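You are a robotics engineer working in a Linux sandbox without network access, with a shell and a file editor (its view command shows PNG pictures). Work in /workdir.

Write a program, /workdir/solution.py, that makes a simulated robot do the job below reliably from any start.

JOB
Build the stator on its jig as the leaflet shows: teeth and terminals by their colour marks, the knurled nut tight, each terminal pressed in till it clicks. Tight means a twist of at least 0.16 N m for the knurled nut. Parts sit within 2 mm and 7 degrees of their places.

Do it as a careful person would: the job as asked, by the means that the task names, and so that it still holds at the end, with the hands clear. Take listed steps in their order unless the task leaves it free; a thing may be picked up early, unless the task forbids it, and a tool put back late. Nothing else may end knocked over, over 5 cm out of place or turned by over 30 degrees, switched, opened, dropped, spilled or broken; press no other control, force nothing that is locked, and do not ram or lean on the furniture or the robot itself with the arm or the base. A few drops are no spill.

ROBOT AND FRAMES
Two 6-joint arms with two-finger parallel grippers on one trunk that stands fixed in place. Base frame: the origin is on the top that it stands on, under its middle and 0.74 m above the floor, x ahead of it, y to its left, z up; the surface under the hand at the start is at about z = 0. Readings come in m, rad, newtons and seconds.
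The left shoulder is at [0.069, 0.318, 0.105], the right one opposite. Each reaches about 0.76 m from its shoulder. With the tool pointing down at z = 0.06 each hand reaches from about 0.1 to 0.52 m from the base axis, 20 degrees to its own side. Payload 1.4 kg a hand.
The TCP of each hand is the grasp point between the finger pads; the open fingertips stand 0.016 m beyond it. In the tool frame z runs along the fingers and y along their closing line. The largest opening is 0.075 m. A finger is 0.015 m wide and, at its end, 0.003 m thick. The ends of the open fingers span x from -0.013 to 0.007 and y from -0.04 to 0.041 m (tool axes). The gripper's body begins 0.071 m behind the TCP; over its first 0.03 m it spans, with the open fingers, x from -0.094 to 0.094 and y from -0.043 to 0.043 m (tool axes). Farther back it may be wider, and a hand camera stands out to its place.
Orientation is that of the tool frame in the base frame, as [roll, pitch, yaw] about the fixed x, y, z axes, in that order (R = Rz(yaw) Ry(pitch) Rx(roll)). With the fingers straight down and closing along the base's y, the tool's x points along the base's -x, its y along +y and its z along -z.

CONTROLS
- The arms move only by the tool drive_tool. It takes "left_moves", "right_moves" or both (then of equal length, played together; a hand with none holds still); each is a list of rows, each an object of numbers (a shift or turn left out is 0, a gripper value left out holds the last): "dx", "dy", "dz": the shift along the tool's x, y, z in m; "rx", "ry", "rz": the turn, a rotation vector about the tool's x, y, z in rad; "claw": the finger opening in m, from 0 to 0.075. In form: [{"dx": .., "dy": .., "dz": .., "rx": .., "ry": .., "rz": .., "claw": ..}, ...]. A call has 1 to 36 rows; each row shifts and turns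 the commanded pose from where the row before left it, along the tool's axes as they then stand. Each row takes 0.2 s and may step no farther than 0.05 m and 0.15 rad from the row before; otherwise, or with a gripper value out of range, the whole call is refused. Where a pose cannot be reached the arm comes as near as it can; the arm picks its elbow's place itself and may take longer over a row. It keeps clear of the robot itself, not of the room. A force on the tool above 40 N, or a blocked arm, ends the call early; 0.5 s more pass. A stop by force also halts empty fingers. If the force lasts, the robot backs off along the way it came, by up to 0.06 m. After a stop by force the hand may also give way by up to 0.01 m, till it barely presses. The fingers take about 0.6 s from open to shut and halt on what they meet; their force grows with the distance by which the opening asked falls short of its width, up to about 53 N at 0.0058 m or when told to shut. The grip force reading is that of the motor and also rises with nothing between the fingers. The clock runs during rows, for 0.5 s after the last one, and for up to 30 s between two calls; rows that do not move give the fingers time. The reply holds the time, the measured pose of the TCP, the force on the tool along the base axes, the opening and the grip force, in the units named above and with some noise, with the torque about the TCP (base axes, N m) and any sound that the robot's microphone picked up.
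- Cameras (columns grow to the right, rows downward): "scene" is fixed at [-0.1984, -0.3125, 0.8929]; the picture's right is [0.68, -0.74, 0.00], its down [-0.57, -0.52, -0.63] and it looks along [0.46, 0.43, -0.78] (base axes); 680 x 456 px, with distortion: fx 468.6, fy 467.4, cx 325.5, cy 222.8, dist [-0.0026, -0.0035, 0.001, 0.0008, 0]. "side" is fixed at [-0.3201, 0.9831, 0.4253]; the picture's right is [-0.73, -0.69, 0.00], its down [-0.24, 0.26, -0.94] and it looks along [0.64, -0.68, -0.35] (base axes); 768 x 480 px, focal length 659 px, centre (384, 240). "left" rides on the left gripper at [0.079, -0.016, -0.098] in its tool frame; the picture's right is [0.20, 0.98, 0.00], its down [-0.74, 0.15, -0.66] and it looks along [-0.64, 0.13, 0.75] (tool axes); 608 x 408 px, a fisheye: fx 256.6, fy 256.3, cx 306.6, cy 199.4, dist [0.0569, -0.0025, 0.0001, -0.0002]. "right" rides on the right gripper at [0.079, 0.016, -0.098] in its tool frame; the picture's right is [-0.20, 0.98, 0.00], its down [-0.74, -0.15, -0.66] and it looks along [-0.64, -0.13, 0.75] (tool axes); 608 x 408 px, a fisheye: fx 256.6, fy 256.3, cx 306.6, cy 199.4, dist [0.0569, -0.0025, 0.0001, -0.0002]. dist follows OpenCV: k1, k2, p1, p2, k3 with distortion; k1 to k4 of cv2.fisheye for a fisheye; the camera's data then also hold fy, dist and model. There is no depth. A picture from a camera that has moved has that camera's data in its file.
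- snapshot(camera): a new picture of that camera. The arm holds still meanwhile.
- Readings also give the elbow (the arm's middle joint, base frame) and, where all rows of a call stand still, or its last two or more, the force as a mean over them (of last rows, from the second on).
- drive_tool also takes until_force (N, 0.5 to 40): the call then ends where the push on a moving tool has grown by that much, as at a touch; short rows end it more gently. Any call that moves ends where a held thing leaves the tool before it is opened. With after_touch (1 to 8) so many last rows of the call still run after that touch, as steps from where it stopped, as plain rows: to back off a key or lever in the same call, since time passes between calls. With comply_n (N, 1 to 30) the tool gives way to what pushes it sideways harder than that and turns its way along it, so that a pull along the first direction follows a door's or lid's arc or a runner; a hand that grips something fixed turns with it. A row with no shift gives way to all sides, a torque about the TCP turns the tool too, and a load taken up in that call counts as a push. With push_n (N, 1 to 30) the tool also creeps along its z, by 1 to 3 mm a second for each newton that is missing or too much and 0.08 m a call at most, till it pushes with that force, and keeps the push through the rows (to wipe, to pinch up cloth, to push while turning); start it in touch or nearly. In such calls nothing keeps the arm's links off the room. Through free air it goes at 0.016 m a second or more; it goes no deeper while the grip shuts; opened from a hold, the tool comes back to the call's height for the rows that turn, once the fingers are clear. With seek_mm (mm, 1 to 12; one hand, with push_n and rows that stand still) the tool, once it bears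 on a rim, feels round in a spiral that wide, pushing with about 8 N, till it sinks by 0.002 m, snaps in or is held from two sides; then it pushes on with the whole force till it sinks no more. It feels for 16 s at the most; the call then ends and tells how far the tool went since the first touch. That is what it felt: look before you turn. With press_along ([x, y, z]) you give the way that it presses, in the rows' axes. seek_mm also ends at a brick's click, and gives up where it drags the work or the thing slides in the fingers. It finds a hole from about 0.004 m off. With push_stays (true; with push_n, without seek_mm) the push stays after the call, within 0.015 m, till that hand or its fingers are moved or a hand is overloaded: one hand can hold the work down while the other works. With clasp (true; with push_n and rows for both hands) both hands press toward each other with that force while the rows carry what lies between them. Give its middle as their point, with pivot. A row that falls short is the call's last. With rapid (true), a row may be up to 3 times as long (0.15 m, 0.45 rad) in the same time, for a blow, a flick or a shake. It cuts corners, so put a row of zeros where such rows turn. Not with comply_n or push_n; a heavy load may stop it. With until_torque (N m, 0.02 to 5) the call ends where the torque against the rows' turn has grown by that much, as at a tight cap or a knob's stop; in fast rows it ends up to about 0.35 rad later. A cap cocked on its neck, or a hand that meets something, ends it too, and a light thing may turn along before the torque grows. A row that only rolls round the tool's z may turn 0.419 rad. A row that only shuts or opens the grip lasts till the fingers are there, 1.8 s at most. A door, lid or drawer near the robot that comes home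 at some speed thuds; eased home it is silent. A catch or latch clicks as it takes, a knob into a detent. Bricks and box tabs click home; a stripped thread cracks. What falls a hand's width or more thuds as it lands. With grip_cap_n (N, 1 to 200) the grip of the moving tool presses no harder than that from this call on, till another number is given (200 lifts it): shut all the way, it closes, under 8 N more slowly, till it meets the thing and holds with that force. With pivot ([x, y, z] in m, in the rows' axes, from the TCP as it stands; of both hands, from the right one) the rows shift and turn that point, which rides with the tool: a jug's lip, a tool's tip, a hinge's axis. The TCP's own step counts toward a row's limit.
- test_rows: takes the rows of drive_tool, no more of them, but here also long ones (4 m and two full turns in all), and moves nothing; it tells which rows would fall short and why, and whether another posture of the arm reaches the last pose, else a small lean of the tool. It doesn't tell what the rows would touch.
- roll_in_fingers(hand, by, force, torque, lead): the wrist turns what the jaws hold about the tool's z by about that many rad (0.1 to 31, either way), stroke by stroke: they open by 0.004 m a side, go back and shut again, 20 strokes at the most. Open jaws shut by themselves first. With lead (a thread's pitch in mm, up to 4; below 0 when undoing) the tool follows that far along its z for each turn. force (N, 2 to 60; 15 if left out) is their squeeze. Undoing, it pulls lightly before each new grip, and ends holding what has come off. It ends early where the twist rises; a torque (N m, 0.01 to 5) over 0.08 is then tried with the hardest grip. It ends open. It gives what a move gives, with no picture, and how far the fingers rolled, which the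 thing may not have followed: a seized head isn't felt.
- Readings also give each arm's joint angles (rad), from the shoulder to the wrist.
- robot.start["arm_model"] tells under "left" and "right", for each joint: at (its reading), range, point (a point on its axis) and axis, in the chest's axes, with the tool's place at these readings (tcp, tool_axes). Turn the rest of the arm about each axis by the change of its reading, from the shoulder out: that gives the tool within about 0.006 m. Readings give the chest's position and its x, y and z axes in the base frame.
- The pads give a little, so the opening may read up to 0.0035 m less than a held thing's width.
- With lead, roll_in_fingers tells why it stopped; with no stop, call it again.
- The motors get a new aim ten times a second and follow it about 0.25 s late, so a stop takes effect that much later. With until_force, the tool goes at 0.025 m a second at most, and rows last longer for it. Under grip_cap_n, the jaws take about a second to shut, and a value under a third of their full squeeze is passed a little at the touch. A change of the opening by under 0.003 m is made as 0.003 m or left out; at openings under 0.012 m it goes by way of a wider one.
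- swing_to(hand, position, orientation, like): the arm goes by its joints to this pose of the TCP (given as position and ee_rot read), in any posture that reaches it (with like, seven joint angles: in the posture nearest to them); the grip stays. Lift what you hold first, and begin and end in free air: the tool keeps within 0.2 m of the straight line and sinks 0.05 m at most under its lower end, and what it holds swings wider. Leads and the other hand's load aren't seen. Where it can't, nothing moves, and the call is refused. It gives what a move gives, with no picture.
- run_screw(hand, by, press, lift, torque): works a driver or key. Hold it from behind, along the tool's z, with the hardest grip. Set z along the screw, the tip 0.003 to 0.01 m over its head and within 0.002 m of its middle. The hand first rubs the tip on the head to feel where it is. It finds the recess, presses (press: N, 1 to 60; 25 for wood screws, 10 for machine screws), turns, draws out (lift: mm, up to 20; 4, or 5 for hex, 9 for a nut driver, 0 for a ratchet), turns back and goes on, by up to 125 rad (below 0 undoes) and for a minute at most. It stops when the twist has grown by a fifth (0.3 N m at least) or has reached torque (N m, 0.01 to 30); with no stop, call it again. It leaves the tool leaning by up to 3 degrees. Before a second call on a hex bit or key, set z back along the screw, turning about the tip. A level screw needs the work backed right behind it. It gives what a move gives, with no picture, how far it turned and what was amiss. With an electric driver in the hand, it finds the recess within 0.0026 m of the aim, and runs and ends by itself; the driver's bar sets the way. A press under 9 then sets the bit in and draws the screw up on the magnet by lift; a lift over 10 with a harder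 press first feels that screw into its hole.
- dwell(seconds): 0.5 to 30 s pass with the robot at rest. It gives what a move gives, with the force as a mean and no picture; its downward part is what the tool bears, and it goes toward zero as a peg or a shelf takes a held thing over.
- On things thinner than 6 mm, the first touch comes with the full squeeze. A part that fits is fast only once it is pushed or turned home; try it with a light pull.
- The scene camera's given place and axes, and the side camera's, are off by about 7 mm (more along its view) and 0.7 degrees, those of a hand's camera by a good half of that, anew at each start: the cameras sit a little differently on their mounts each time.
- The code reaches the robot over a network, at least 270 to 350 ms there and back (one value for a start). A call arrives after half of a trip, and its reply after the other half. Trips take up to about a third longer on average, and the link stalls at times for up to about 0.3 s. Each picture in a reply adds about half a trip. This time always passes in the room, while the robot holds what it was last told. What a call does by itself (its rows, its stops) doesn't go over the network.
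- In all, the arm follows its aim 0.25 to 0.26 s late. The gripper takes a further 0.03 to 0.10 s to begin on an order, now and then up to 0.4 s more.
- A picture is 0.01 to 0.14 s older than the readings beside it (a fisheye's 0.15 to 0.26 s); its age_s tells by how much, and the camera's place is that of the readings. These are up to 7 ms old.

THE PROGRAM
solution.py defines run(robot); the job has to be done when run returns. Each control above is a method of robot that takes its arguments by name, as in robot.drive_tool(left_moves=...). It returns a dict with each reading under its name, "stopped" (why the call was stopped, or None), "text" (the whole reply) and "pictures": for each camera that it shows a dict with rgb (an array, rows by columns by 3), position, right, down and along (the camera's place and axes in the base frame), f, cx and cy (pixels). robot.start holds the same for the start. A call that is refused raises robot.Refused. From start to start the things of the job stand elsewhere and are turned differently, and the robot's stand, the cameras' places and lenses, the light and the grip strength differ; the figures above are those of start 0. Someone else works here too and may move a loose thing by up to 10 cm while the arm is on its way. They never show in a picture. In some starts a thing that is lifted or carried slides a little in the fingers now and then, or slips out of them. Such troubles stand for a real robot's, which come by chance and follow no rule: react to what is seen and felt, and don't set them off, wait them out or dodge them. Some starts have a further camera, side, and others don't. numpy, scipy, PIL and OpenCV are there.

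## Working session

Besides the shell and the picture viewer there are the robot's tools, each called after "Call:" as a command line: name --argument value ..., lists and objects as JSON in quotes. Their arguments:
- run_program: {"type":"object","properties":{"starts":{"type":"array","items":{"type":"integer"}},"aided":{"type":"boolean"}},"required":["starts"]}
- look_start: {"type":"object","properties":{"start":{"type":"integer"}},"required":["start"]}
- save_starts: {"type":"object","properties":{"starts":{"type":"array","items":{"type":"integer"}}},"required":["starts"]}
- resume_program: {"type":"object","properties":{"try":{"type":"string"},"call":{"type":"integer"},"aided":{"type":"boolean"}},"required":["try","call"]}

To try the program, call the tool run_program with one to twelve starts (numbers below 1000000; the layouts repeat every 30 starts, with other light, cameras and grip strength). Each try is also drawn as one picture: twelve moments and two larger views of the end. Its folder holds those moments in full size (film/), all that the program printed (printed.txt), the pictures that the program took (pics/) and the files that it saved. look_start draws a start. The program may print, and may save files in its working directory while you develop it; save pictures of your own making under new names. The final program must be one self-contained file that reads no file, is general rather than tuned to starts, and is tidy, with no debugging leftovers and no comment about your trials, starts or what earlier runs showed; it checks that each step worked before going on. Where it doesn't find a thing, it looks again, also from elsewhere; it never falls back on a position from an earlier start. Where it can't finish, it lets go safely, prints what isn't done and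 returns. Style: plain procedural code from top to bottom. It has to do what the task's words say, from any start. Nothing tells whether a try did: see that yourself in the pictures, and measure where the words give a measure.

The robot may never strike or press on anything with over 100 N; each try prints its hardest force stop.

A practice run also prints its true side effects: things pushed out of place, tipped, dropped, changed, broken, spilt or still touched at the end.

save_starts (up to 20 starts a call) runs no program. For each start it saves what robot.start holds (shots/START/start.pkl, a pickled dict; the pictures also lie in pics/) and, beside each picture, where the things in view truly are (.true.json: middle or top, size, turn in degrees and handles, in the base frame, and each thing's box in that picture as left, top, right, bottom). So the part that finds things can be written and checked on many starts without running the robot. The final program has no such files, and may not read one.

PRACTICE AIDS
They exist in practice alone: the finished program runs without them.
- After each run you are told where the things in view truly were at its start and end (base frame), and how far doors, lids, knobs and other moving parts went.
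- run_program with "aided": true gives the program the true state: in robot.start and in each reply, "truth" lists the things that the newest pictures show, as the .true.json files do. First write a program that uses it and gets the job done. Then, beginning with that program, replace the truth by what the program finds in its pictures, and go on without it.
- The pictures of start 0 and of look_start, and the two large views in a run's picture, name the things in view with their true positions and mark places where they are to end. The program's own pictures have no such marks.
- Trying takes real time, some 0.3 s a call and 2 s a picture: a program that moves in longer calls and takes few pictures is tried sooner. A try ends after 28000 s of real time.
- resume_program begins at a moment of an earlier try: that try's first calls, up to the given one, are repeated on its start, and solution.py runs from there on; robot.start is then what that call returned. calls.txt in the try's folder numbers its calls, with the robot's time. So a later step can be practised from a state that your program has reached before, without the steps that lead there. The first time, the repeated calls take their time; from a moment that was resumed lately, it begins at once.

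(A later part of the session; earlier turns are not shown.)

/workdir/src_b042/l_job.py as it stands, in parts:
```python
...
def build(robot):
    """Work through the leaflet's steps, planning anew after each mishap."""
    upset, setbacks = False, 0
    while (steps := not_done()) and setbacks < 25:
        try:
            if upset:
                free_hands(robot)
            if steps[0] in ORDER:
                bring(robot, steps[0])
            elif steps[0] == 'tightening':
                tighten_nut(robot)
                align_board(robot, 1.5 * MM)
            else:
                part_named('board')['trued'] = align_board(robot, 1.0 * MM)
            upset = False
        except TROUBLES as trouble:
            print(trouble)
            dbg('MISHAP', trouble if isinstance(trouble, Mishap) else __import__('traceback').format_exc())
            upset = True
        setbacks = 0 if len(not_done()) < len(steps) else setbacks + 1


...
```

```bash
cd /workdir && cat src/e_finding.py
```

```text
# ---------------------------------------------------------------- finding the things

def lying(roll, height, pitch=0.0, anchor=0.03):
    """A long part on its side, turned by roll about its length, with the point at anchor along it over the origin."""
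    return shift(z=height) @ ry(np.pi / 2 - pitch) @ rz(roll) @ shift(z=-anchor)


UPRIGHT = np.eye(4)[None]
TOOTH_SIDES = [(0.0, 0.0127), (np.pi, 0.0087), (1.84, 0.0094), (-1.84, 0.0094)]
FALLEN_TOOTH = np.array([lying(roll, height + abs(np.sin(pitch)) * (anchor if pitch > 0 else 0.06 - anchor), pitch, anchor)
                         for roll, height in TOOTH_SIDES for pitch in (0, 0.3, -0.3) for anchor in (0.005, 0.055)])
FALLEN_TERMINAL = lying(0, 0.006, anchor=0.019)
FALLEN = dict(nut=lying(0, 0.0146, anchor=0.012), mandrel=lying(0, 0.0293, anchor=0.026))
RESTS = dict(nut=np.r_[UPRIGHT, [shift(z=0.0204) @ rx(np.pi)], rz(around(12)) @ FALLEN['nut']], mandrel=rz(around(12)) @ FALLEN['mandrel'])
HOLSTERED_TERMINAL = shift(z=-0.008)    # standing in a hole of the holder

# how each kind may rest, its turns to try, what gives it away (a spot of its paint or round rims: height, radius), and the least proof
FLAT_SIGNS = [
    dict(kind='tray', rests=UPRIGHT, turns=around(36)[:18], spot=(0.012, 0.06), paint=DARK, unsure=0.008, guesses=4, proof=(0.5, 0.2), sure=1.0),
    dict(kind='holder', rests=UPRIGHT, turns=around(36)[:18], spot=(0.015, 0.035), paint=PAPER, unsure=0.012, guesses=3, proof=(0.5, 0.2), sure=0.85)]
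PART_SIGNS = [
    dict(kind='board', rests=UPRIGHT, turns=around(36), spot=(0.002, 0.065), paint=GREEN, unsure=0.006, proof=(0.5, 0.1)),
    dict(kind='sleeve', rests=UPRIGHT, turns=around(72)[:36], rims=[(0.03, 0.0527), (0.03, 0.059), (0, 0.059)], proof=(0.5, 0.1)),
    dict(kind='tooth', rests=UPRIGHT, turns=around(24), spot=(0.057, 0.007), guesses=5, proof=(0.55, 0.18)),
    dict(kind='nut', rests=RESTS['nut'], turns=np.zeros(1), spot=(0.018, 0.012), paint=BRASS, guesses=4, proof=(0.6, 0.2)),
    dict(kind='tooth', rests=FALLEN_TOOTH, turns=around(36), spot=(0.012, 0.007), guesses=8, proof=(0.55, 0.22)),
    dict(kind='terminal', rests=HOLSTERED_TERMINAL[None], turns=np.zeros(1), spot=(0.026, 0.007), on=0.015, proof=(0.6, 0.22), sure=0.85),
    dict(kind='terminal', rests=FALLEN_TERMINAL[None], turns=around(24), spot=(0.006, 0.007), proof=(0.6, 0.22), sure=0.85),
    dict(kind='tooth', rests=FALLEN_TOOTH, turns=around(36), spot=(0.03, 0.007), guesses=8, proof=(0.55, 0.22)),
    dict(kind='terminal', rests=FALLEN_TERMINAL[None], turns=around(24), spot=(0.023, 0.007), proof=(0.6, 0.22), sure=0.85),
    dict(kind='mandrel', rests=UPRIGHT, turns=np.zeros(1), rims=[(0.051, 0.029), (0, 0.029)], proof=(0.2, 0.15)),
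    dict(kind='mandrel', rests=RESTS['mandrel'], turns=np.zeros(1), spot=(0.035, 0.03), paint=STEEL, unsure=0.006, proof=(0.2, 0.2))]
TELLING = np.array([3, 3, 3, 1.5, 1.5, 1, 0.5, 1, 0.1, 1], np.float32)
FLAT = ('tray', 'holder')
CELL = 0.002
SURE = 0.62
TABLE = (0.34, 0.59)    # how far the table is searched, ahead of and beside the jig


def likeness(view):
    """For each material, how much each pixel looks like it (0 to 255)."""
    if 'likeness' not in view:
        image = cv2.GaussianBlur(view['image'], (0, 0), 0.7)
        chroma, level = (image @ np.array([1, np.exp(2j * np.pi / 3), np.exp(-2j * np.pi / 3)], np.complex64)), image.max(2)
        vivid = np.clip((np.abs(chroma) / (level + 20) - 0.1) / 0.18, 0, 1)
        layers = [vivid * np.exp(-(np.angle(chroma * np.exp(-1j * np.radians(hue), dtype=np.complex64)) / np.radians(width)) ** 4)
                  for hue, width in ((0, 13), (47, 12), (220, 35), (20, 17), (36, 11), (140, 40))]
        layers += [(1 - vivid) * np.clip((level - edge) / span, 0, 1) for edge, span in ((135, -45), (100, -30), (60, 30), (170, 25))]
        view['likeness'] = (255 * np.array(layers)).astype(np.uint8)
    return view['likeness']


def agreement(model, poses, views, mask='open'):
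    """For each pose, how well the colours in the pictures match the model's, and how many pixels of it show."""
    matched, shown = np.zeros((2, len(poses)))
    for view in views:
        T = (inv(view['camera']) @ poses).astype(np.float32)
        toward = -np.einsum('nji,nj->ni', T[:, :3, :3], apply(T, model['middle'][None])[:, 0])
        column, row = np.moveaxis(np.clip(project(apply(T, model['dots'].astype(np.float32))) + 0.5, 0, (607, 407)).astype(int), -1, 0)
        weight = model['shows'][(toward @ SIGHT_LINES.T).argmax(1)] * TELLING[model['paint']] * view[mask][row, column]
        weight *= LENS['f'] ** 2 / (toward ** 2).sum(1, keepdims=True)
        matched += (weight * likeness(view)[model['paint'], row, column]).sum(1) / 255
        shown += weight.sum(1)
    return matched / (shown + 20), shown


def from_above(views, cells, z, layer):
    """The mean over the pictures of some layer, laid on a level plane; near pictures count most."""
    total, weights = 0, 2.0
    for view in views:
        points = np.dstack([cells, np.full(cells.shape[:2], z)]).astype(np.float32)
        if (z, cells.shape) not in view['planes']:
            view['planes'][z, cells.shape] = project(apply(inv(view['camera']).astype(np.float32), points)).astype(np.float32)
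        uv = view['planes'][z, cells.shape]
        distance = ((points - view['camera'][:3, 3].astype(np.float32)) ** 2).sum(2)
        weight = cv2.erode(cv2.remap(view['free'], uv, None, cv2.INTER_NEAREST), None) * (distance < 0.3) / distance
        total, weights = total + weight * layer(view, uv), weights + weight
    return total / weights


def slopes(view, uv):
    """Edges as complex numbers that turn twice as fast as they do, so that light-to-dark counts like dark-to-light."""
    grey = cv2.remap(view['image'][..., 1].copy(), uv, None, cv2.INTER_LINEAR)
    slope = cv2.Sobel(grey, -1, 0, 1) + 1j * cv2.Sobel(grey, -1, 1, 0)
    return slope ** 2 / (np.abs(slope) ** 2 + 30 ** 2)


def hints(sign, colour, views, cells):
    """Places where a thing of this kind may be, the likeliest first."""
    if 'rims' in sign:
        offsets = np.tensordot([1, 1j], np.mgrid[-32:33, -32:33], 1) * CELL
        cue = 0
        for z, radius in sign['rims']:
            rim = np.exp(-((np.abs(offsets) - radius) / (1.3 * CELL)) ** 2)
            rim, edges = rim * np.exp(2j * np.angle(offsets)) / rim.sum(), from_above(views, cells, z, slopes)
            cue = cue + cv2.filter2D(edges.real, -1, rim.real) + cv2.filter2D(edges.imag, -1, rim.imag)
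    else:
        (z, radius), cells = sign['spot'], cells[::2, ::2]
        paint = sign.get('paint', colour)
        cue = from_above(views, cells, z, lambda view, uv: cv2.remap(likeness(view)[paint], uv, None, cv2.INTER_LINEAR) / np.float32(255))
        cue, wide = cv2.GaussianBlur(cue, (0, 0), radius / CELL / 4), int(2.2 * radius / CELL + 3)
        cue = cue - cv2.dilate(cv2.erode(cue, np.ones((wide, wide))), np.ones((wide + 8, wide + 8)))
    peaks = (cue >= cv2.dilate(cue, np.ones((5, 5)))) & (cue > 0.04)
    return cells[peaks][np.argsort(-cue[peaks])]


def best_views(views, point, count, mask='open'):
    """The nearest pictures that show a point."""
    patch = point + grid([-0.012, 0.012], [-0.012, 0.012], [0.0])
    showing = [v for v in views if sample(v[mask], pixels(v, patch)).sum() > 2.5 and norm(v['camera'][:3, 3] - point) < 0.6]
    return sorted(showing, key=lambda v: norm(v['camera'][:3, 3] - point))[:count]


def middle(thing):
    return apply(thing['pose'], thing['model']['middle'])


def gain(model, poses, views):
    """How many pixels each pose explains, less those that speak against it. For a large thing the share alone counts."""
    share, shown = agreement(model, poses, views, 'free')
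    small = norm(model['hull'] - model['middle'], axis=1).max() < 0.04
    return (share - 0.3) * (shown if small else shown > 0)


def polish(model, pose, views, spread):
    """Improve a pose's gain by a narrowing random search."""
    rng, pivot = np.random.default_rng(0), shift(*apply(pose, model['middle']))
    best = np.zeros((1, 6))
    for size in (1.0, 0.7, 0.35):
        tries = np.r_[best, best[rng.integers(len(best), size=100)] + size * rng.standard_normal((100, 6)) * spread]
        poses = pivot @ twist(tries.T) @ inv(pivot) @ pose
        gains = gain(model, poses, views)
        best = tries[np.argsort(-gains)[:5]]
    return poses[gains.argmax()]


def neighbours(thing, reach=0.14):
    return [(t['model'], t['pose']) for t in THINGS if t is not thing and t['pose'] is not None and norm(middle(t) - middle(thing)) < reach]


def is_upright(pose):
    return pose[2, 2] > 0.95


def heights(thing):
    return apply(thing['pose'], thing['model']['hull'])[:, 2]


def rests_at(model, rests, point, base):
    """These resting poses on a surface at height base, each with the thing's middle over the point."""
    return shift(*(point - apply(rests, model['middle'][None])[:, 0])[:, :2].T, base) @ rests


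def rivals(thing, views, thorough):
    """Other poses in which a thing looks much the same: turned round, end for end, or on another of its sides."""
    model, pose, kind = thing['model'], thing['pose'], thing['kind']
    about = pose @ shift(*model['middle'] * [1, 1, 1.1 if kind == 'terminal' else 1])
    if is_upright(pose) and kind != 'nut':
        turned = about @ rz(around(36)) @ inv(about) @ pose
        shares = agreement(model, turned, views)[0]
        scores = shares * (shares > shares[0] - 0.05) * np.r_[9, np.ones(35)]
        return unlike(turned, scores, 2 if kind in ('tooth', 'board') else 1, model)[1:]
    if thing['sure']:
        return []
    if kind == 'mandrel' or kind == 'nut' and thorough:
        return [rest for rest in rests_at(model, RESTS[kind], middle(thing), heights(thing).min()) if rest[:3, 2] @ pose[:3, 2] < 0.9]
    if kind == 'terminal' or not thorough:
        return [about @ rx(np.pi) @ inv(about) @ pose]
    centre, heading, pitch = apply(pose, np.array([0, 0, 0.03])), np.arctan2(pose[1, 2], pose[0, 2]), np.arcsin(pose[2, 2])
    places = [(way, shift(*centre[:2]) @ rz(heading + (way < 0) * np.pi)) for way in (1, -1)]
    flat = [place @ lying(roll, ground(centre[:2]) + height) for _, place in places for roll, height in TOOTH_SIDES]
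    return flat + [place @ lying(roll, centre[2], way * pitch) for way, place in places for roll, _ in TOOTH_SIDES if abs(pitch) > 0.08]


def settle(thing, views, unsure=0.003, thorough=False):
    """Fit a resting thing, and its rivals, to the pictures. Gives the share of its borders and of its colours that match."""
    model, others = thing['model'], neighbours(thing)
    lean = 0.004 if is_upright(thing['pose']) else 0.06 if thing['kind'] == 'tooth' else 0.01
    spread = [unsure, unsure, 0.7 * unsure if thorough or lean > 0.05 else 0.0008, lean, lean, 0.1]
    fits = [fit(model, thing['pose'], views, spread, others=others)]
    fits += [fit(model, pose, views, spread, others=others) for pose in rivals(dict(thing, pose=fits[0][0]), views, thorough)]
    shares = agreement(model, np.array([pose for pose, _ in fits]), views, 'free')[0]
    if thorough and len(fits) > 1: dbg('rivals', np.round([f[1] for f in fits], 2), shares.round(2))
    (thing['pose'], support), share = max(zip(fits, shares), key=lambda f: f[0][1] + 0.4 * f[1])
    return support, share


def blot(views, model, pose):
    """Mark the pixels that a known thing covers."""
    for view in views:
        if np.linalg.solve(view['camera'], pose[:, 3])[2] > 0:
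            for corners in model['corners']:
                hull = cv2.convexHull(pixels(view, apply(pose, corners)).round().astype(np.int32))
                cv2.fillConvexPoly(view['free'], hull, 0)
                cv2.polylines(view['free'], [hull], True, 0, 2)


def find_things(views, centre, half):
    """Search a patch of the table, in these pictures, for every thing whose place isn't known."""
    axes = [np.arange(c - h, c + h, CELL) for c, h in zip(centre, half)]
    cells = grid(*axes).reshape(len(axes[0]), -1, 2)
    for view in views:
        view.update(free=view['open'].copy(), planes={})
    blot(views, MARK_SPOTS, JIG['pose'])
    for thing in THINGS:
        if thing['pose'] is not None and thing['kind'] not in FLAT:
            blot(views, thing['model'], thing['pose'])
    for signs in (FLAT_SIGNS, PART_SIGNS):
        doubtful = []
        for sign in signs:
            for colour in (None, RED, YELLOW, BLUE):
                if missing(sign['kind'], colour):
                    doubtful += follow_hints(sign, colour, hints(sign, colour, views, cells), views)
        for finding in sorted(doubtful, key=lambda finding: -finding['merit']):
            accept(finding, views)
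    for view in views:
        view['planes'] = {}


def unlike(poses, scores, count, model):
    """The best few poses that differ clearly from one another."""
    chosen, corners = [], apply(poses, model['hull'] - model['middle'])
    while len(chosen) < count and scores.max(initial=0) > 0:
        chosen.append(poses[scores.argmax()])
        scores = scores * (norm(corners - corners[scores.argmax()], axis=2).mean(1) > 0.009)
    return chosen


def has_room(thing):
    points = apply(thing['pose'], thing['model']['outer'])
    others = [other for other in [JIG] + surroundings()[len(FIXTURES):] if (thing['kind'], other.get('kind')) != ('terminal', 'holder')]
    return min(gap_to(others, points[None])[0], gap_to(FIXTURES, points[None])[0] + 0.01, points[:, 2].min()) > -0.004


def best_pose_at(sign, thing, place, views):
    """The thing in its likeliest pose at a hinted place, with that pose's merit: 0 if the pictures don't bear it out."""
    model, near = thing['model'], best_views(views, place, 5, 'free')
    lean = 0.1 if sign['rests'] is FALLEN_TOOTH else 0.0
    spread = np.array([sign.get('unsure', 0.003)] * 2 + [lean / 50, lean, lean, 0.15])
    base = 0.0 if sign['kind'] in FLAT else sign.get('on') or ground(place[:2])
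    turns = compose(rz(sign['turns']), sign['rests'])
    poses = shift(*place[:2], base) @ turns
    if not lean:
        first = polish(model, poses[gain(model, poses, near[:4]).argmax()], near[:4], spread)
        poses = np.r_[poses, rests_at(model, turns, apply(first, model['middle']), base)]
    guesses = np.array([polish(model, pose, near[:4], spread)
                        for pose in unlike(poses, gain(model, poses, near[:4]), sign.get('guesses', 1), model)]).reshape(-1, 4, 4)
    gains = gain(model, guesses, near) * (agreement(model, guesses, near, 'free')[0] > 0.9 * sign['proof'][0])
    best = dict(thing, merit=0.0)
    for pose in unlike(guesses, gains * (gains > 0.55 * gains.max(initial=0)), 4, model):
        guess = dict(thing, pose=pose)
        support, share = settle(guess, near, sign.get('unsure', 0.003))
        TRACE.append((thing['name'], middle(guess), share, support, has_room(guess), len(near), np.degrees(np.arctan2(*guess['pose'][[1, 0], 0]))))
        if share > sign['proof'][0] and support > sign['proof'][1] and has_room(guess) and support + 0.4 * share > best['merit']:
            best = dict(guess, merit=support + 0.4 * share)
    return best


def ground(xy):
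    """The height of the table, or of the flat thing on it, at a point."""
    flats = [JIG] + [t for t in THINGS if t['kind'] in FLAT and t['pose'] is not None]
    return max(0.0, *(1 - first_hit(t['model'], apply(inv(t['pose']), np.r_[xy, 1.0]), -t['pose'][2:3, :3])[1][0] for t in flats))


def missing(kind, colour):
    return [t for t in THINGS if t['pose'] is None and (t['kind'], t['colour']) == (kind, colour)]


def accept(finding, views):
    """Give a missing thing the pose that was found, if there is still room for it."""
    for thing in missing(finding['kind'], finding['colour'])[:1]:
        if finding['merit'] and has_room(finding):
            thing['pose'], thing['merit'] = finding['pose'], finding['merit']
            blot(views if thing['kind'] not in FLAT else [], thing['model'], thing['pose'])


def follow_hints(sign, colour, places, views):
    """Look for the missing things of one kind at these places. Sure findings are accepted at once, doubtful ones given back."""
    height, doubtful = (sign.get('rims') or [sign.get('spot')])[0][0], []
    places = [np.r_[xy, max(height, ground(xy) + 0.005)] for xy in places[:40]]
    for place in [p for p in places if gap_to(FIXTURES, p[None, None])[0] > 0][:3 * len(missing(sign['kind'], colour)) + 5]:
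        for thing in missing(sign['kind'], colour)[:1]:
            doubtful.append(best_pose_at(sign, thing, place, views))
            if doubtful[-1]['merit'] > sign.get('sure', SURE):
                accept(doubtful.pop(), views)
    return doubtful


def find_leaflet(views, jig):
    """The leaflet stands behind the jig and leans back: its pose, from its white lower edge."""
    xs, ys = np.arange(0.38, 0.66, 0.003), jig[1, 3] + np.arange(-0.4, 0.4, 0.003)
    cells = grid(xs, ys).reshape(len(xs), -1, 2)
    for view in views:
        view.update(free=view['open'], planes={})
    white = from_above(views, cells, 0.004, lambda view, uv: cv2.remap(likeness(view)[PAPER], uv, None, cv2.INTER_LINEAR) / 255)
    tries = grid(np.arange(0.42, 0.6, 0.003), jig[1, 3] + np.arange(-0.15, 0.15, 0.006), np.radians(np.arange(-16, 17, 2)))
    poses = shift(tries[:, 0], tries[:, 1]) @ rz(tries[:, 2])
    sheet = grid([0.004, 0.01], np.linspace(-0.205, 0.205, 30), [0.0])
    beside = np.r_[sheet * [-1, 1, 1], np.tile(grid([0.004, 0.01], [-0.225, -0.218, 0.218, 0.225], [0.0]), (2, 1))]
    inside, outside = (sample(white, ((apply(poses, p)[..., :2] - cells[0, 0]) / 0.003)[..., ::-1]).sum(1) for p in (sheet, beside))
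    return poses[(inside - outside).argmax()] if (inside - outside).max() > 15 else None


def list_things():
    def add(kind, colour, model, count=1):
        name = kind if colour is None else f'{COLOUR_NAMES[colour]} {kind}'
        THINGS.extend(dict(name=name, kind=kind, colour=colour, model=model, pose=None, near=None, merit=0.0,
                           sure=False, fitted=False, tight=False, trued=False, turned=0.0) for _ in range(count))

    for colour in (RED, YELLOW, BLUE):
        add('tooth', colour, tooth(colour), 4)
        add('terminal', colour, terminal(colour))
    for kind, model in (('sleeve', sleeve()), ('mandrel', mandrel()), ('board', board()), ('nut', nut())):
        add(kind, None, model)
    add('tray', None, part([(box(-54.5, 54.5, 68.6, 0, 12), DARK)], 3 * MM), 2)
    add('holder', None, part([(box(-20, 20, 55, 0, 15), PAPER)], 2 * MM))


SPOTS = [(rod(4.5, 24, 24.4, x / MM, y / MM, 16), colour) for (x, y, _), colour in zip(MARKS, MARK_COLOURS)]
MARK_SPOTS = shape(SPOTS)
JIG = dict(model=shape([(box(-84, 84, 84, 0, 10), STEEL), (rod(72, 10, 24, sides=48), METAL)], 3 * MM), pose=None)
LEAFLET = dict(model=shape([([(x, y, z) for x, z in ((0, 0), (95, 305), (200, 0)) for y in (-216, 216)], PAPER)], 10 * MM), pose=None)
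TRACE = []
```

```bash
cd /workdir && sed -i 's/setbacks < 25/setbacks < 35/' src/l_job.py && rm -rf src_b047 && cp -r src src_b047 && ./build.sh dev/spy.py dev/main.py
```

```text
2364 solution.py
```

Call:
run_program --starts '[32,98,45,77,49,56]' --aided true

```text
start 32: the program ran to its end; ended at 1656 s after 871 calls; force stops 0; side effects: none; picture: runs/047_start32/film.png
truly, at the start (base frame, m): red wound tooth middle [0.06, -0.123, 0.031], turned -10.0 degrees; red wound tooth middle [0.368, 0.187, 0.031], turned -6.0 degrees; yellow wound tooth middle [0.406, -0.209, 0.031], turned 67.0 degrees; yellow wound tooth middle [0.134, 0.163, 0.031], turned 54.0 degrees; blue wound tooth middle [0.398, -0.113, 0.031], turned 127.0 degrees; blue wound tooth middle [0.144, 0.264, 0.031], turned -148.0 degrees; red wound tooth middle [0.371, 0.138, 0.031], turned -49.0 degrees; red wound tooth middle [0.133, -0.117, 0.031], turned 14.0 degrees; yellow wound tooth middle [0.389, 0.065, 0.031], turned 100.0 degrees; yellow wound tooth middle [0.454, -0.163, 0.031], turned 37.0 degrees; blue wound tooth middle [0.428, -0.056, 0.031], turned 51.0 degrees; blue wound tooth middle [0.395, -0.161, 0.031], turned -24.0 degrees; stator sleeve middle [0.358, 0.463, 0.015], turned -155.0 degrees; centring mandrel middle [0.405, 0.308, 0.041], turned -67.0 degrees; connection board middle [0.522, -0.323, 0.008], turned -111.0 degrees; knurled nut middle [0.354, -0.222, 0.01], turned -104.0 degrees
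truly, at the end (base frame, m): red wound tooth middle [0.319, -0.004, 0.046], turned -45.0 degrees; red wound tooth middle [0.261, 0.055, 0.046], turned 135.0 degrees; yellow wound tooth middle [0.25, 0.014, 0.046], turned -165.0 degrees; yellow wound tooth middle [0.33, 0.014, 0.046], turned -15.0 degrees; blue wound tooth middle [0.279, -0.015, 0.046], turned -104.0 degrees; blue wound tooth middle [0.32, 0.054, 0.046], turned 45.0 degrees; red wound tooth middle [0.301, -0.015, 0.046], turned -74.0 degrees; red wound tooth middle [0.279, 0.065, 0.046], turned 105.0 degrees; yellow wound tooth middle [0.33, 0.035, 0.046], turned 15.0 degrees; yellow wound tooth middle [0.25, 0.035, 0.046], turned 165.0 degrees; blue wound tooth middle [0.301, 0.065, 0.046], turned 75.0 degrees; blue wound tooth middle [0.261, -0.004, 0.046], turned -135.0 degrees; stator sleeve middle [0.29, 0.024, 0.039], turned 89.0 degrees; centring mandrel middle [0.29, 0.025, 0.065], turned -124.0 degrees; connection board middle [0.29, 0.025, 0.084], turned -90.0 degrees; knurled nut middle [0.29, 0.025, 0.102], turned -174.0 degrees
not done []

start 98: the program ran to its end; ended at 4569 s after 2199 calls; force stops 0; side effects: none; picture: runs/047_start98/film.png
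truly, at the start (base frame, m): red wound tooth middle [0.132, -0.125, 0.031], turned -176.0 degrees; red wound tooth middle [0.105, -0.032, 0.031], turned -165.0 degrees; yellow wound tooth middle [0.36, -0.099, 0.01], turned 171.0 degrees; yellow wound tooth middle [0.138, 0.144, 0.031], turned 118.0 degrees; blue wound tooth middle [0.151, -0.062, 0.031], turned 164.0 degrees; blue wound tooth middle [0.342, 0.184, 0.031], turned 177.0 degrees; red wound tooth middle [0.158, -0.011, 0.031], turned 11.0 degrees; red wound tooth middle [0.168, 0.048, 0.031], turned 13.0 degrees; yellow wound tooth middle [0.475, 0.01, 0.031], turned -120.0 degrees; yellow wound tooth middle [0.418, 0.051, 0.031], turned -5.0 degrees; blue wound tooth middle [0.409, 0.158, 0.031], turned -164.0 degrees; blue wound tooth middle [0.307, -0.091, 0.018], turned -90.0 degrees; stator sleeve middle [0.289, 0.438, 0.015], turned -145.0 degrees; centring mandrel middle [0.066, 0.143, 0.041], turned 32.0 degrees; connection board middle [0.437, -0.169, 0.008], turned 178.0 degrees; knurled nut middle [0.433, -0.343, 0.01], turned 105.0 degrees
truly, at the end (base frame, m): red wound tooth middle [0.319, -0.004, 0.046], turned -44.0 degrees; red wound tooth middle [0.279, 0.065, 0.046], turned 105.0 degrees; yellow wound tooth middle [0.33, 0.015, 0.046], turned -15.0 degrees; yellow wound tooth middle [0.25, 0.015, 0.046], turned -165.0 degrees; blue wound tooth middle [0.28, -0.015, 0.046], turned -105.0 degrees; blue wound tooth middle [0.301, 0.064, 0.046], turned 74.0 degrees; red wound tooth middle [0.301, -0.015, 0.046], turned -74.0 degrees; red wound tooth middle [0.261, 0.054, 0.046], turned 135.0 degrees; yellow wound tooth middle [0.25, 0.036, 0.046], turned 165.0 degrees; yellow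 wound tooth middle [0.33, 0.035, 0.046], turned 15.0 degrees; blue wound tooth middle [0.261, -0.004, 0.046], turned -136.0 degrees; blue wound tooth middle [0.319, 0.054, 0.046], turned 46.0 degrees; stator sleeve middle [0.289, 0.026, 0.039], turned 89.0 degrees; centring mandrel middle [0.29, 0.025, 0.065], turned -38.0 degrees; connection board middle [0.29, 0.024, 0.084], turned -91.0 degrees; knurled nut middle [0.268, 0.057, 0.089], turned 10.0 degrees
the blue tooth isn't where it was seen
the fingers don't get round the blue tooth
there is no way to take the mandrel
the nut doesn't sit in its place
no nut is to be seen
no nut is to be seen
no nut is to be seen
no nut is to be seen
no nut is to be seen
no nut is to be seen
no nut is to be seen
no nut is to be seen
no nut is to be seen
no nut is to be seen
no nut is to be seen
no nut is to be seen
no nut is to be seen
no nut is to be seen
no nut is to be seen
no nut is to be seen
no nut is to be seen
no nut is to be seen
no nut is to be seen
no nut is to be seen
no nut is to be seen
no nut is to be seen
no nut is to be seen
no nut is to be seen
no nut is to be seen
no nut is to be seen
no nut is to be seen
no nut is to be seen
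no nut is to be seen
no nut is to be seen
no nut is to be seen
no nut is to be seen
no nut is to be seen
no nut is to be seen
not done ['nut', 'tightening', 'blue terminal', 'yellow terminal', 'red terminal', 'setting the board true']

start 45: the program ran to its end; ended at 1652 s after 910 calls; force stops 0; side effects: none; picture: runs/047_start45/film.png
truly, at the start (base frame, m): red wound tooth middle [0.387, -0.63, 0.031], turned 64.0 degrees; red wound tooth middle [0.414, -0.273, 0.031], turned 40.0 degrees; yellow wound tooth middle [0.533, -0.495, 0.031], turned -44.0 degrees; yellow wound tooth middle [0.395, 0.121, 0.031], turned 91.0 degrees; blue wound tooth middle [0.157, -0.563, 0.031], turned 43.0 degrees; blue wound tooth middle [0.491, -0.146, 0.031], turned 85.0 degrees; red wound tooth middle [0.427, -0.18, 0.01], turned -108.0 degrees; red wound tooth middle [0.459, -0.212, 0.031], turned 158.0 degrees; yellow wound tooth middle [0.12, 0.049, 0.031], turned -27.0 degrees; yellow wound tooth middle [0.372, -0.556, 0.031], turned -119.0 degrees; blue wound tooth middle [0.064, -0.104, 0.031], turned -122.0 degrees; blue wound tooth middle [0.167, -0.089, 0.031], turned -45.0 degrees; stator sleeve middle [0.358, 0.252, 0.015], turned -38.0 degrees; centring mandrel middle [0.388, -0.019, 0.041], turned 80.0 degrees; connection board middle [0.406, -0.379, 0.008], turned -71.0 degrees; knurled nut middle [0.467, -0.582, 0.01], turned -146.0 degrees
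truly, at the end (base frame, m): red wound tooth middle [0.319, -0.204, 0.046], turned -45.0 degrees; red wound tooth middle [0.279, -0.135, 0.046], turned 104.0 degrees; yellow wound tooth middle [0.329, -0.185, 0.046], turned -15.0 degrees; yellow wound tooth middle [0.25, -0.164, 0.046], turned 165.0 degrees; blue wound tooth middle [0.301, -0.135, 0.046], turned 75.0 degrees; blue wound tooth middle [0.279, -0.215, 0.046], turned -105.0 degrees; red wound tooth middle [0.301, -0.215, 0.046], turned -75.0 degrees; red wound tooth middle [0.261, -0.146, 0.046], turned 134.0 degrees; yellow wound tooth middle [0.329, -0.165, 0.046], turned 16.0 degrees; yellow wound tooth middle [0.25, -0.186, 0.046], turned -165.0 degrees; blue wound tooth middle [0.319, -0.146, 0.046], turned 46.0 degrees; blue wound tooth middle [0.26, -0.204, 0.046], turned -135.0 degrees; stator sleeve middle [0.29, -0.176, 0.039], turned -90.0 degrees; centring mandrel middle [0.29, -0.175, 0.065], turned 115.0 degrees; connection board middle [0.29, -0.175, 0.084], turned -90.0 degrees; knurled nut middle [0.29, -0.175, 0.102], turned -24.0 degrees
the blue terminal isn't where it was seen
not done []

start 77: the program ran to its end; ended at 1225 s after 599 calls; force stops 0; side effects: none; picture: runs/047_start77/film.png
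truly, at the start (base frame, m): red wound tooth middle [0.492, -0.347, 0.031], turned -66.0 degrees; red wound tooth middle [0.111, 0.159, 0.031], turned 36.0 degrees; yellow wound tooth middle [0.13, -0.401, 0.031], turned 162.0 degrees; yellow wound tooth middle [0.429, 0.074, 0.031], turned -72.0 degrees; blue wound tooth middle [0.044, -0.144, 0.031], turned -98.0 degrees; blue wound tooth middle [0.376, 0.257, 0.031], turned 124.0 degrees; red wound tooth middle [0.164, 0.155, 0.031], turned 172.0 degrees; red wound tooth middle [0.198, -0.439, 0.031], turned -124.0 degrees; yellow wound tooth middle [0.401, 0.164, 0.031], turned -169.0 degrees; yellow wound tooth middle [0.358, 0.168, 0.01], turned -10.0 degrees; blue wound tooth middle [0.479, 0.011, 0.031], turned -125.0 degrees; blue wound tooth middle [0.137, -0.014, 0.031], turned 33.0 degrees; stator sleeve middle [0.353, 0.44, 0.015], turned -105.0 degrees; centring mandrel middle [0.155, 0.318, 0.041], turned 86.0 degrees; connection board middle [0.438, -0.101, 0.008], turned 26.0 degrees; knurled nut middle [0.439, -0.22, 0.01], turned 109.0 degrees
truly, at the end (base frame, m): red wound tooth middle [0.319, -0.004, 0.046], turned -46.0 degrees; red wound tooth middle [0.28, 0.064, 0.046], turned 105.0 degrees; yellow wound tooth middle [0.33, 0.014, 0.046], turned -14.0 degrees; yellow wound tooth middle [0.33, 0.035, 0.046], turned 15.0 degrees; blue wound tooth middle [0.279, -0.015, 0.046], turned -105.0 degrees; blue wound tooth middle [0.301, 0.065, 0.046], turned 76.0 degrees; red wound tooth middle [0.261, 0.054, 0.046], turned 135.0 degrees; red wound tooth middle [0.301, -0.015, 0.046], turned -74.0 degrees; yellow wound tooth middle [0.25, 0.014, 0.046], turned -165.0 degrees; yellow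 wound tooth middle [0.251, 0.035, 0.046], turned 165.0 degrees; blue wound tooth middle [0.319, 0.054, 0.046], turned 44.0 degrees; blue wound tooth middle [0.261, -0.004, 0.046], turned -135.0 degrees; stator sleeve middle [0.291, 0.024, 0.039], turned 89.0 degrees; centring mandrel middle [0.155, 0.318, 0.041], turned 86.0 degrees; connection board middle [0.438, -0.101, 0.008], turned 26.0 degrees; knurled nut middle [0.439, -0.22, 0.01], turned 109.0 degrees
the sleeve isn't where it was seen
there is no way to take the mandrel
the mandrel isn't where it was seen
the mandrel isn't where it was seen
the mandrel isn't where it was seen
there is no way to take the mandrel
the mandrel isn't where it was seen
the left arm would meet the robot, carrying the mandrel that way
the left arm would meet the robot, carrying the mandrel that way
the left arm would meet the robot, carrying the mandrel that way
the left arm would meet the robot, carrying the mandrel that way
the left arm would meet the robot, carrying the mandrel that way
the left arm would meet the robot, carrying the mandrel that way
the left arm would meet the robot, carrying the mandrel that way
the left arm would meet the robot, carrying the mandrel that way
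the left arm would meet the robot, carrying the mandrel that way
the left arm would meet the robot, carrying the mandrel that way
the left arm would meet the robot, carrying the mandrel that way
the left arm would meet the robot, carrying the mandrel that way
the left arm would meet the robot, carrying the mandrel that way
the left arm would meet the robot, carrying the mandrel that way
the left arm would meet the robot, carrying the mandrel that way
the left arm would meet the robot, carrying the mandrel that way
the left arm would meet the robot, carrying the mandrel that way
the left arm would meet the robot, carrying the mandrel that way
the left arm would meet the robot, carrying the mandrel that way
the left arm would meet the robot, carrying the mandrel that way
the left arm would meet the robot, carrying the mandrel that way
the left arm would meet the robot, carrying the mandrel that way
the left arm would meet the robot, carrying the mandrel that way
the left arm would meet the robot, carrying the mandrel that way
the left arm would meet the robot, carrying the mandrel that way
the left arm would meet the robot, carrying the mandrel that way
the left arm would meet the robot, carrying the mandrel that way
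the left arm would meet the robot, carrying the mandrel that way
the left arm would meet the robot, carrying the mandrel that way
not done ['mandrel', 'board', 'nut', 'tightening', 'blue terminal', 'yellow terminal', 'red terminal', 'setting the board true']

start 49: the program ran to its end; ended at 2400 s after 1268 calls; force stops 0; side effects: none; picture: runs/047_start49/film.png
truly, at the start (base frame, m): red wound tooth middle [0.393, -0.544, 0.031], turned -1.0 degrees; red wound tooth middle [0.455, -0.111, 0.031], turned 56.0 degrees; yellow wound tooth middle [0.34, -0.386, 0.011], turned 81.0 degrees; yellow wound tooth middle [0.026, -0.08, 0.031], turned -90.0 degrees; blue wound tooth middle [0.46, -0.317, 0.031], turned 74.0 degrees; blue wound tooth middle [0.181, -0.056, 0.011], turned -75.0 degrees; red wound tooth middle [0.145, -0.172, 0.031], turned -152.0 degrees; red wound tooth middle [0.437, -0.185, 0.031], turned 133.0 degrees; yellow wound tooth middle [0.337, 0.305, 0.031], turned 159.0 degrees; yellow wound tooth middle [0.064, -0.495, 0.031], turned -33.0 degrees; blue wound tooth middle [0.086, -0.001, 0.031], turned 54.0 degrees; blue wound tooth middle [0.162, -0.24, 0.031], turned -125.0 degrees; stator sleeve middle [0.429, 0.176, 0.015], turned -175.0 degrees; centring mandrel middle [0.213, 0.195, 0.041], turned 7.0 degrees; connection board middle [0.411, -0.395, 0.008], turned -94.0 degrees; knurled nut middle [0.448, -0.479, 0.01], turned 147.0 degrees
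truly, at the end (base frame, m): red wound tooth middle [0.319, -0.204, 0.046], turned -45.0 degrees; red wound tooth middle [0.301, -0.215, 0.046], turned -75.0 degrees; yellow wound tooth middle [0.33, -0.185, 0.046], turned -15.0 degrees; yellow wound tooth middle [0.33, -0.164, 0.046], turned 15.0 degrees; blue wound tooth middle [0.301, -0.135, 0.046], turned 76.0 degrees; blue wound tooth middle [0.319, -0.146, 0.046], turned 46.0 degrees; red wound tooth middle [0.28, -0.135, 0.046], turned 105.0 degrees; red wound tooth middle [0.261, -0.146, 0.046], turned 134.0 degrees; yellow wound tooth middle [0.25, -0.164, 0.046], turned 165.0 degrees; yellow wound tooth middle [0.25, -0.185, 0.046], turned -165.0 degrees; blue wound tooth middle [0.26, -0.204, 0.046], turned -135.0 degrees; blue wound tooth middle [0.279, -0.215, 0.046], turned -105.0 degrees; stator sleeve middle [0.29, -0.176, 0.039], turned 89.0 degrees; centring mandrel middle [0.29, -0.174, 0.065], turned 38.0 degrees; connection board middle [0.29, -0.175, 0.084], turned -90.0 degrees; knurled nut middle [0.29, -0.174, 0.102], turned 178.0 degrees
the yellow tooth has slipped out of the fingers
the fingers missed the blue tooth
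the blue tooth isn't where it was seen
the fingers missed the yellow terminal
the fingers missed the yellow terminal
the red terminal isn't where it was seen
the red terminal isn't where it was seen
the red terminal isn't where it was seen
the red terminal isn't where it was seen
the red terminal isn't where it was seen
the red terminal isn't where it was seen
not done []

start 56: the program ran to its end; ended at 1954 s after 1038 calls; force stops 0; side effects: none; picture: runs/047_start56/film.png
truly, at the start (base frame, m): red wound tooth middle [0.142, 0.231, 0.031], turned -88.0 degrees; red wound tooth middle [0.066, 0.145, 0.031], turned 7.0 degrees; yellow wound tooth middle [0.438, -0.249, 0.031], turned 118.0 degrees; yellow wound tooth middle [0.164, 0.445, 0.031], turned -58.0 degrees; blue wound tooth middle [0.437, 0.149, 0.031], turned 110.0 degrees; blue wound tooth middle [0.413, 0.341, 0.031], turned 116.0 degrees; red wound tooth middle [0.193, 0.238, 0.031], turned 175.0 degrees; red wound tooth middle [0.085, -0.098, 0.031], turned 104.0 degrees; yellow wound tooth middle [0.38, 0.325, 0.01], turned -124.0 degrees; yellow wound tooth middle [0.154, 0.097, 0.031], turned 68.0 degrees; blue wound tooth middle [0.322, 0.373, 0.011], turned 169.0 degrees; blue wound tooth middle [0.192, 0.286, 0.031], turned -18.0 degrees; stator sleeve middle [0.331, 0.673, 0.015], turned -147.0 degrees; centring mandrel middle [0.09, 0.536, 0.041], turned 145.0 degrees; connection board middle [0.403, 0.041, 0.008], turned -62.0 degrees; knurled nut middle [0.539, -0.029, 0.01], turned 92.0 degrees
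truly, at the end (base frame, m): red wound tooth middle [0.261, 0.254, 0.046], turned 134.0 degrees; red wound tooth middle [0.319, 0.196, 0.046], turned -45.0 degrees; yellow wound tooth middle [0.25, 0.214, 0.046], turned -165.0 degrees; yellow wound tooth middle [0.329, 0.214, 0.046], turned -15.0 degrees; blue wound tooth middle [0.301, 0.264, 0.046], turned 74.0 degrees; blue wound tooth middle [0.319, 0.254, 0.046], turned 44.0 degrees; red wound tooth middle [0.301, 0.185, 0.046], turned -75.0 degrees; red wound tooth middle [0.28, 0.264, 0.046], turned 105.0 degrees; yellow wound tooth middle [0.25, 0.236, 0.046], turned 165.0 degrees; blue wound tooth middle [0.279, 0.185, 0.046], turned -105.0 degrees; blue wound tooth middle [0.261, 0.196, 0.046], turned -135.0 degrees; stator sleeve middle [0.29, 0.224, 0.039], turned 90.0 degrees; centring mandrel middle [0.29, 0.225, 0.065], turned 140.0 degrees; connection board middle [0.289, 0.225, 0.084], turned -90.0 degrees; knurled nut middle [0.29, 0.225, 0.102], turned 11.0 degrees; red terminal middle [0.254, 0.225, 0.096], turned 100.0 degrees
the yellow tooth has slipped out of the fingers
the blue tooth isn't where it was seen
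the fingers don't get round the blue terminal
not done []
```

```bash
cd /workdir && n=$(grep -n "PLAN.*nut" runs/047_start98/debug.txt | head -1 | cut -d: -f1); tail -n +$n runs/047_start98/debug.txt | cut -c1-200 | head -90
```

```text
[649] PLAN right nut [ 0.415 -0.352  0.011] up 11 1.1 FINAL
[650]   call test_rows right {} t None F None w None {'every row is in reach': ''}
[651]   call test_rows right {} t None F None w None {'every row is in reach': ''}
[652]    travel right 1.0 (-2.5 -4.1 2.2 | 0.1 -0.2 0.1) [ -9.   8.   2. -13.   1. -10.]
[653] rivals [0.66 0.44 0.31 0.22 0.19 0.24 0.32 0.31 0.35 0.29 0.22 0.19 0.22 0.3 ] [0.99 0.66 0.81 0.81 0.93 0.97 0.97 0.95 0.87 0.94 0.91 0.92 0.81 0.81]
[653] inspect nut 0.665 0.985 (-2.7 2.1 4.8 | 0.0 -0.0 -2.4) T[0.433,-0.343,0.01]105/0
[654]    home [-1.3  1.  -0.2]
[655]    home [-0.2  1.7  3.6]
[656]    home [-0.3  0.3  1.1]
[657] rivals [0.53 0.3  0.18 0.15 0.1  0.19 0.27 0.3  0.24 0.2  0.08 0.15 0.15 0.19] [0.99 0.77 0.71 0.82 0.91 0.96 0.97 0.97 0.91 0.94 0.85 0.86 0.8  0.74]
[657] inspect nut 0.529 0.985 (-0.2 0.6 0.9 | -0.0 0.0 -1.3) T[0.433,-0.343,0.01]105/0
[657] grip off (0.0 0.2 0.2 | 0.1 0.2 1.1)
[658] shut 0.029 0.029 50.5
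[660] load 0 [0.57 0.56] [0.98 0.98] (0.2 -0.5 -0.1 | 0.8 1.4 -0.0)
[661]    travel right 0.9 (-1.7 -3.8 -1.1 | -0.1 -0.2 -0.3) [ -5.  -9.  19. -10.   5.  -7.]
[662] load 0 [0.37 0.39] [0.93 0.92] (-0.2 -0.1 -0.0 | -0.4 -0.6 -0.0)
[662] locate 0.614 (-2.2 0.4 0.9 | 0.0 0.0 0.0)
[662] board 0.434 (0.9 1.1 2.1 | 0.0 0.0 -0.1) mandrel[0.29, 0.024, 0.065]-38/0 board[0.291, 0.025, 0.084]-90/0 nut[0.289, 0.021, 0.136]55/2
[663]    home [-0.   1.1  0.3]
[664] load 0 [0.37 0.4 ] [0.96 0.95] (0.1 -0.2 0.0 | -0.1 -0.1 -0.0)
[664] locate 0.651 (-2.1 1.3 2.4 | 0.0 0.0 0.0)
[664] board 0.454 (1.0 0.7 1.2 | 0.0 0.0 0.0) mandrel[0.29, 0.024, 0.065]-38/0 board[0.291, 0.025, 0.084]-90/0 nut[0.29, 0.027, 0.137]54/2
[665]    home [-0.   1.   0.7]
[666]    home [-1.1 -1.  -2.4]
[667]    home [ 0.4  0.2 -0.4]
[668]    rim (0.1 0.3 -3.4 | -2.4 0.1 0.2) [0.1, 0.6, -0.2]
[669]    at -3.5 (0.4 0.8 2.6 | 0.9 -0.0 0.1) [1.4, 2.8, 4.0]
[674] locate 0.695 (-0.9 -0.0 1.7 | -0.0 0.1 -0.1)
[674] board 0.384 (0.1 0.1 0.5 | -0.0 0.0 -1.3) mandrel[0.29, 0.025, 0.065]-38/0 board[0.29, 0.024, 0.084]-91/0 nut[0.268, 0.057, 0.089]10/180
[674] SITS nut 0.064 0.099 2042.571 (1.0 -0.5 2.4 | 0.1 0.3 -0.0) T[0.268,0.057,0.089]10/180
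[676] locate 0.559 (-2.9 -2.1 1.4 | -0.1 0.1 0.0)
[676] board 0.354 (0.4 0.2 0.4 | -0.0 0.0 -1.5) mandrel[0.29, 0.025, 0.065]-38/0 board[0.29, 0.024, 0.084]-91/0 nut[0.268, 0.057, 0.089]10/180
[676] SITS nut 0.056 0.087 1453.623 (0.2 0.5 -0.9 | -0.1 0.1 0.0) T[0.268,0.057,0.089]10/180
[676] MISHAP the nut doesn't sit in its place
[677]    travel right 8.3 (9.2 2.8 0.7 | -0.4 1.9 0.3) [ 1. -5. 17. -9. -1.  4.]
[678]    travel left 10.0 (-0.4 -2.7 -0.1 | -0.2 -0.3 -0.6) [ -5.   3. -13.   9.  -1.  11.]
[680]    travel left 10.0 (-0.1 -1.0 4.0 | 0.1 0.3 0.4) [-1.  8. -3. -1. -2.  8.]
[682]    travel left 10.0 (2.2 1.9 -2.9 | 0.0 -0.0 -0.0) [-8. -2. -0.  7. -5.  2.]
[683]    travel right 10.0 (-0.5 -2.4 4.1 | 0.3 0.1 -0.1) [ -4.  -2.  29. -22.   2.  -3.]
[685]    travel right 1.5 (-0.8 -1.1 -5.5 | 0.5 0.1 -0.3) [ 2. -8. 13. -9.  3. -2.]
[686] search [('nut', False, np.float64(0.93))]
[687]    travel right 1.5 (-2.0 0.1 4.0 | -0.5 0.3 0.0) [ -2.   7.   9. -15.  -7.  -5.]
[688]    travel left 4.4 (-2.3 -0.6 -0.4 | -0.5 -0.5 -0.0) [ 2. -1. -4.  1.  4. 13.]
[690]    travel left 2.6 (0.6 3.4 0.3 | -0.3 0.3 0.6) [ 1. -7.  4.  4. -3.  1.]
[692]    travel left 2.8 (-1.7 1.2 0.2 | -0.3 -0.1 -0.5) [-2. -2. -3.  4.  1.  7.]
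[694]    travel left 10.0 (-0.5 0.6 -1.6 | 0.1 -0.1 -0.0) [ -5.  -2. -10.   9.  -1.   5.]
[696]    travel left 4.3 (-0.8 -2.2 1.7 | -0.1 -0.1 0.1) [ 8. -1. -4.  0.  0. 16.]
[698]    travel left 4.1 (-2.6 1.2 0.3 | 0.3 -0.3 -0.1) [-3.  3. -7. -7. -5.  7.]
[700]    travel left 1.9 (0.6 -2.5 -1.0 | 0.7 0.3 0.1) [ -3.   5. -11.   8.   1.   7.]
[702]    travel left 1.8 (-2.2 0.7 2.3 | -0.2 -0.0 0.3) [-2. 12. -7. -3.  5.  3.]
[704]    travel left 3.9 (4.2 -0.8 -0.8 | 0.5 0.2 -0.0) [-4. -1.  9. -2. -5.  1.]
[705]    travel right 5.1 (-0.3 -2.3 -1.9 | 0.8 -0.4 0.2) [ -3.   3.   3. -12.   7.  -2.]
[707]    travel right 5.1 (2.8 2.5 4.4 | -0.9 0.6 0.3) [ -5.   1.  25. -22. -10.   2.]
[709]    travel right 2.7 (-0.3 0.5 -4.3 | -0.0 -0.3 -0.6) [-4.  4.  5. -5. -5. -7.]
[711]    travel right 2.7 (-0.4 -0.6 1.1 | 0.1 -0.4 0.2) [ -6.  -2.  15. -17.  -5.  -5.]
[713]    travel right 4.5 (-1.6 -1.0 -1.5 | 0.1 -0.3 -0.2) [ -9.   1.   6. -15.  -3. -11.]
[715]    travel right 4.2 (2.2 0.7 0.4 | -0.1 0.2 0.4) [ -8.  -4.  12. -12.  -5.  -3.]
[717]    travel right 4.2 (-0.1 -1.7 1.9 | 0.4 -0.1 -0.6) [ -8.  -6.  22. -22.   2. -14.]
[719]    travel right 3.8 (2.4 3.6 -2.6 | -0.4 -0.0 1.2) [ -0. -14.  17. -10.  -4.  14.]
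[720] search [('nut', False, np.float64(0.93))]
[720] MISHAP no nut is to be seen
[721]    travel right 3.8 (-2.1 -0.3 3.8 | 0.2 0.6 -1.1) [ 3.  7.  5. -8. -0. -2.]
[722]    travel left 10.0 (-4.9 0.1 1.6 | -0.2 -0.1 -0.4) [-4. 17. -9. -4. -1.  9.]
[724]    travel left 1.9 (-0.2 -1.4 -1.1 | -0.5 0.1 0.0) [-3.  3. -2. -6.  0.  9.]
[726]    travel left 1.9 (-0.4 0.9 -0.2 | -0.2 0.1 0.5) [-3.  6. -6. -3.  3. -0.]
[728]    travel left 10.0 (5.5 -2.0 -2.1 | 0.5 0.2 -0.3) [ -1. -13.  13.   0.  -5.   6.]
[729]    travel right 10.0 (2.9 -0.0 -0.4 | 0.1 -0.1 0.6) [  2.  -7.  22. -13.   1.   9.]
[730] search [('nut', False, np.float64(0.93))]
[731]    travel right 10.0 (-5.5 -0.7 -1.7 | -0.5 0.0 -0.9) [ -2.  14. -15.   3.  -8. -10.]
[732]    travel left 4.4 (-1.9 2.5 -0.4 | -0.5 -0.2 0.2) [-6. -8.  7. -2.  4. -2.]
[734]    travel left 2.6 (1.9 1.4 -0.6 | -0.4 0.3 -0.1) [-0. -8.  5.  5. -2.  5.]
[736]    travel left 2.8 (-0.6 0.5 1.8 | -0.1 -0.2 -0.3) [-2. -9. 14. -5. -1.  8.]
[738]    travel left 10.0 (-3.2 0.8 -0.8 | -0.0 -0.0 0.2) [-4.  4. -7.  2. -1.  2.]
[740]    travel left 4.4 (1.0 -1.6 -2.0 | -0.0 -0.3 -0.0) [  4.  -3. -11.   8.  -1.  11.]
[742]    travel left 4.2 (-0.9 -1.2 4.9 | 0.1 0.7 -0.2) [ 8.  8.  2. -4. -2. 18.]
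[744]    travel left 3.9 (-1.6 3.5 -3.8 | 0.0 -1.1 0.1) [ -9.  -0. -10.  -3.  -3.  -1.]
[746]    travel left 3.9 (6.7 -2.3 1.7 | -0.0 0.9 0.0) [ -1. -10.  14.  -1.   0.   6.]
[747]    travel right 2.8 (-2.5 -1.0 3.2 | 0.0 -0.3 0.5) [-9.  9.  1. -7. -5. -8.]
[749]    travel right 2.7 (-1.0 0.1 2.4 | -0.1 -0.2 -0.1) [-10.   9.  10. -19.  -6. -11.]
[751]    travel right 5.1 (1.7 2.7 -3.2 | -0.2 -0.1 0.4) [ -3.   1.   8. -11.  -8.   3.]
[753]    travel right 4.6 (-1.1 -2.3 1.2 | 0.5 -0.3 -0.2) [ -7.  -0.  13. -19.   1.  -5.]
[755]    travel right 4.6 (3.2 3.9 1.2 | -0.5 0.2 0.1) [  2. -10.  32. -24.  -5.   5.]
[757]    travel right 10.0 (-2.2 -3.2 -4.0 | 0.4 0.3 -0.2) [-4.  5. -4.  1.  1. -3.]
[759]    travel right 4.0 (4.0 2.0 2.7 | -0.4 -0.5 0.4) [ -1. -20.  23. -10.  -5.   6.]
[761]    travel right 1.5 (0.8 -1.4 0.1 | -0.1 0.4 -0.4) [  2. -14.  20. -11.   3.   2.]
[763]    travel right 1.5 (0.2 -1.9 0.2 | 0.0 -0.0 -0.1) [ -7. -15.  22. -12.   4.  -9.]
[764] search [('nut', False, np.float64(0.93))]
[764] MISHAP no nut is to be seen
[765]    travel right 3.8 (-6.8 2.6 3.7 | -0.8 0.3 -0.0) [ -5.  20. -12.  -7. -10.  -8.]
[766]    travel left 1.9 (0.6 5.1 0.2 | -0.3 0.0 -0.2) [ -1.   5.   2. -10.  -0.   8.]
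```

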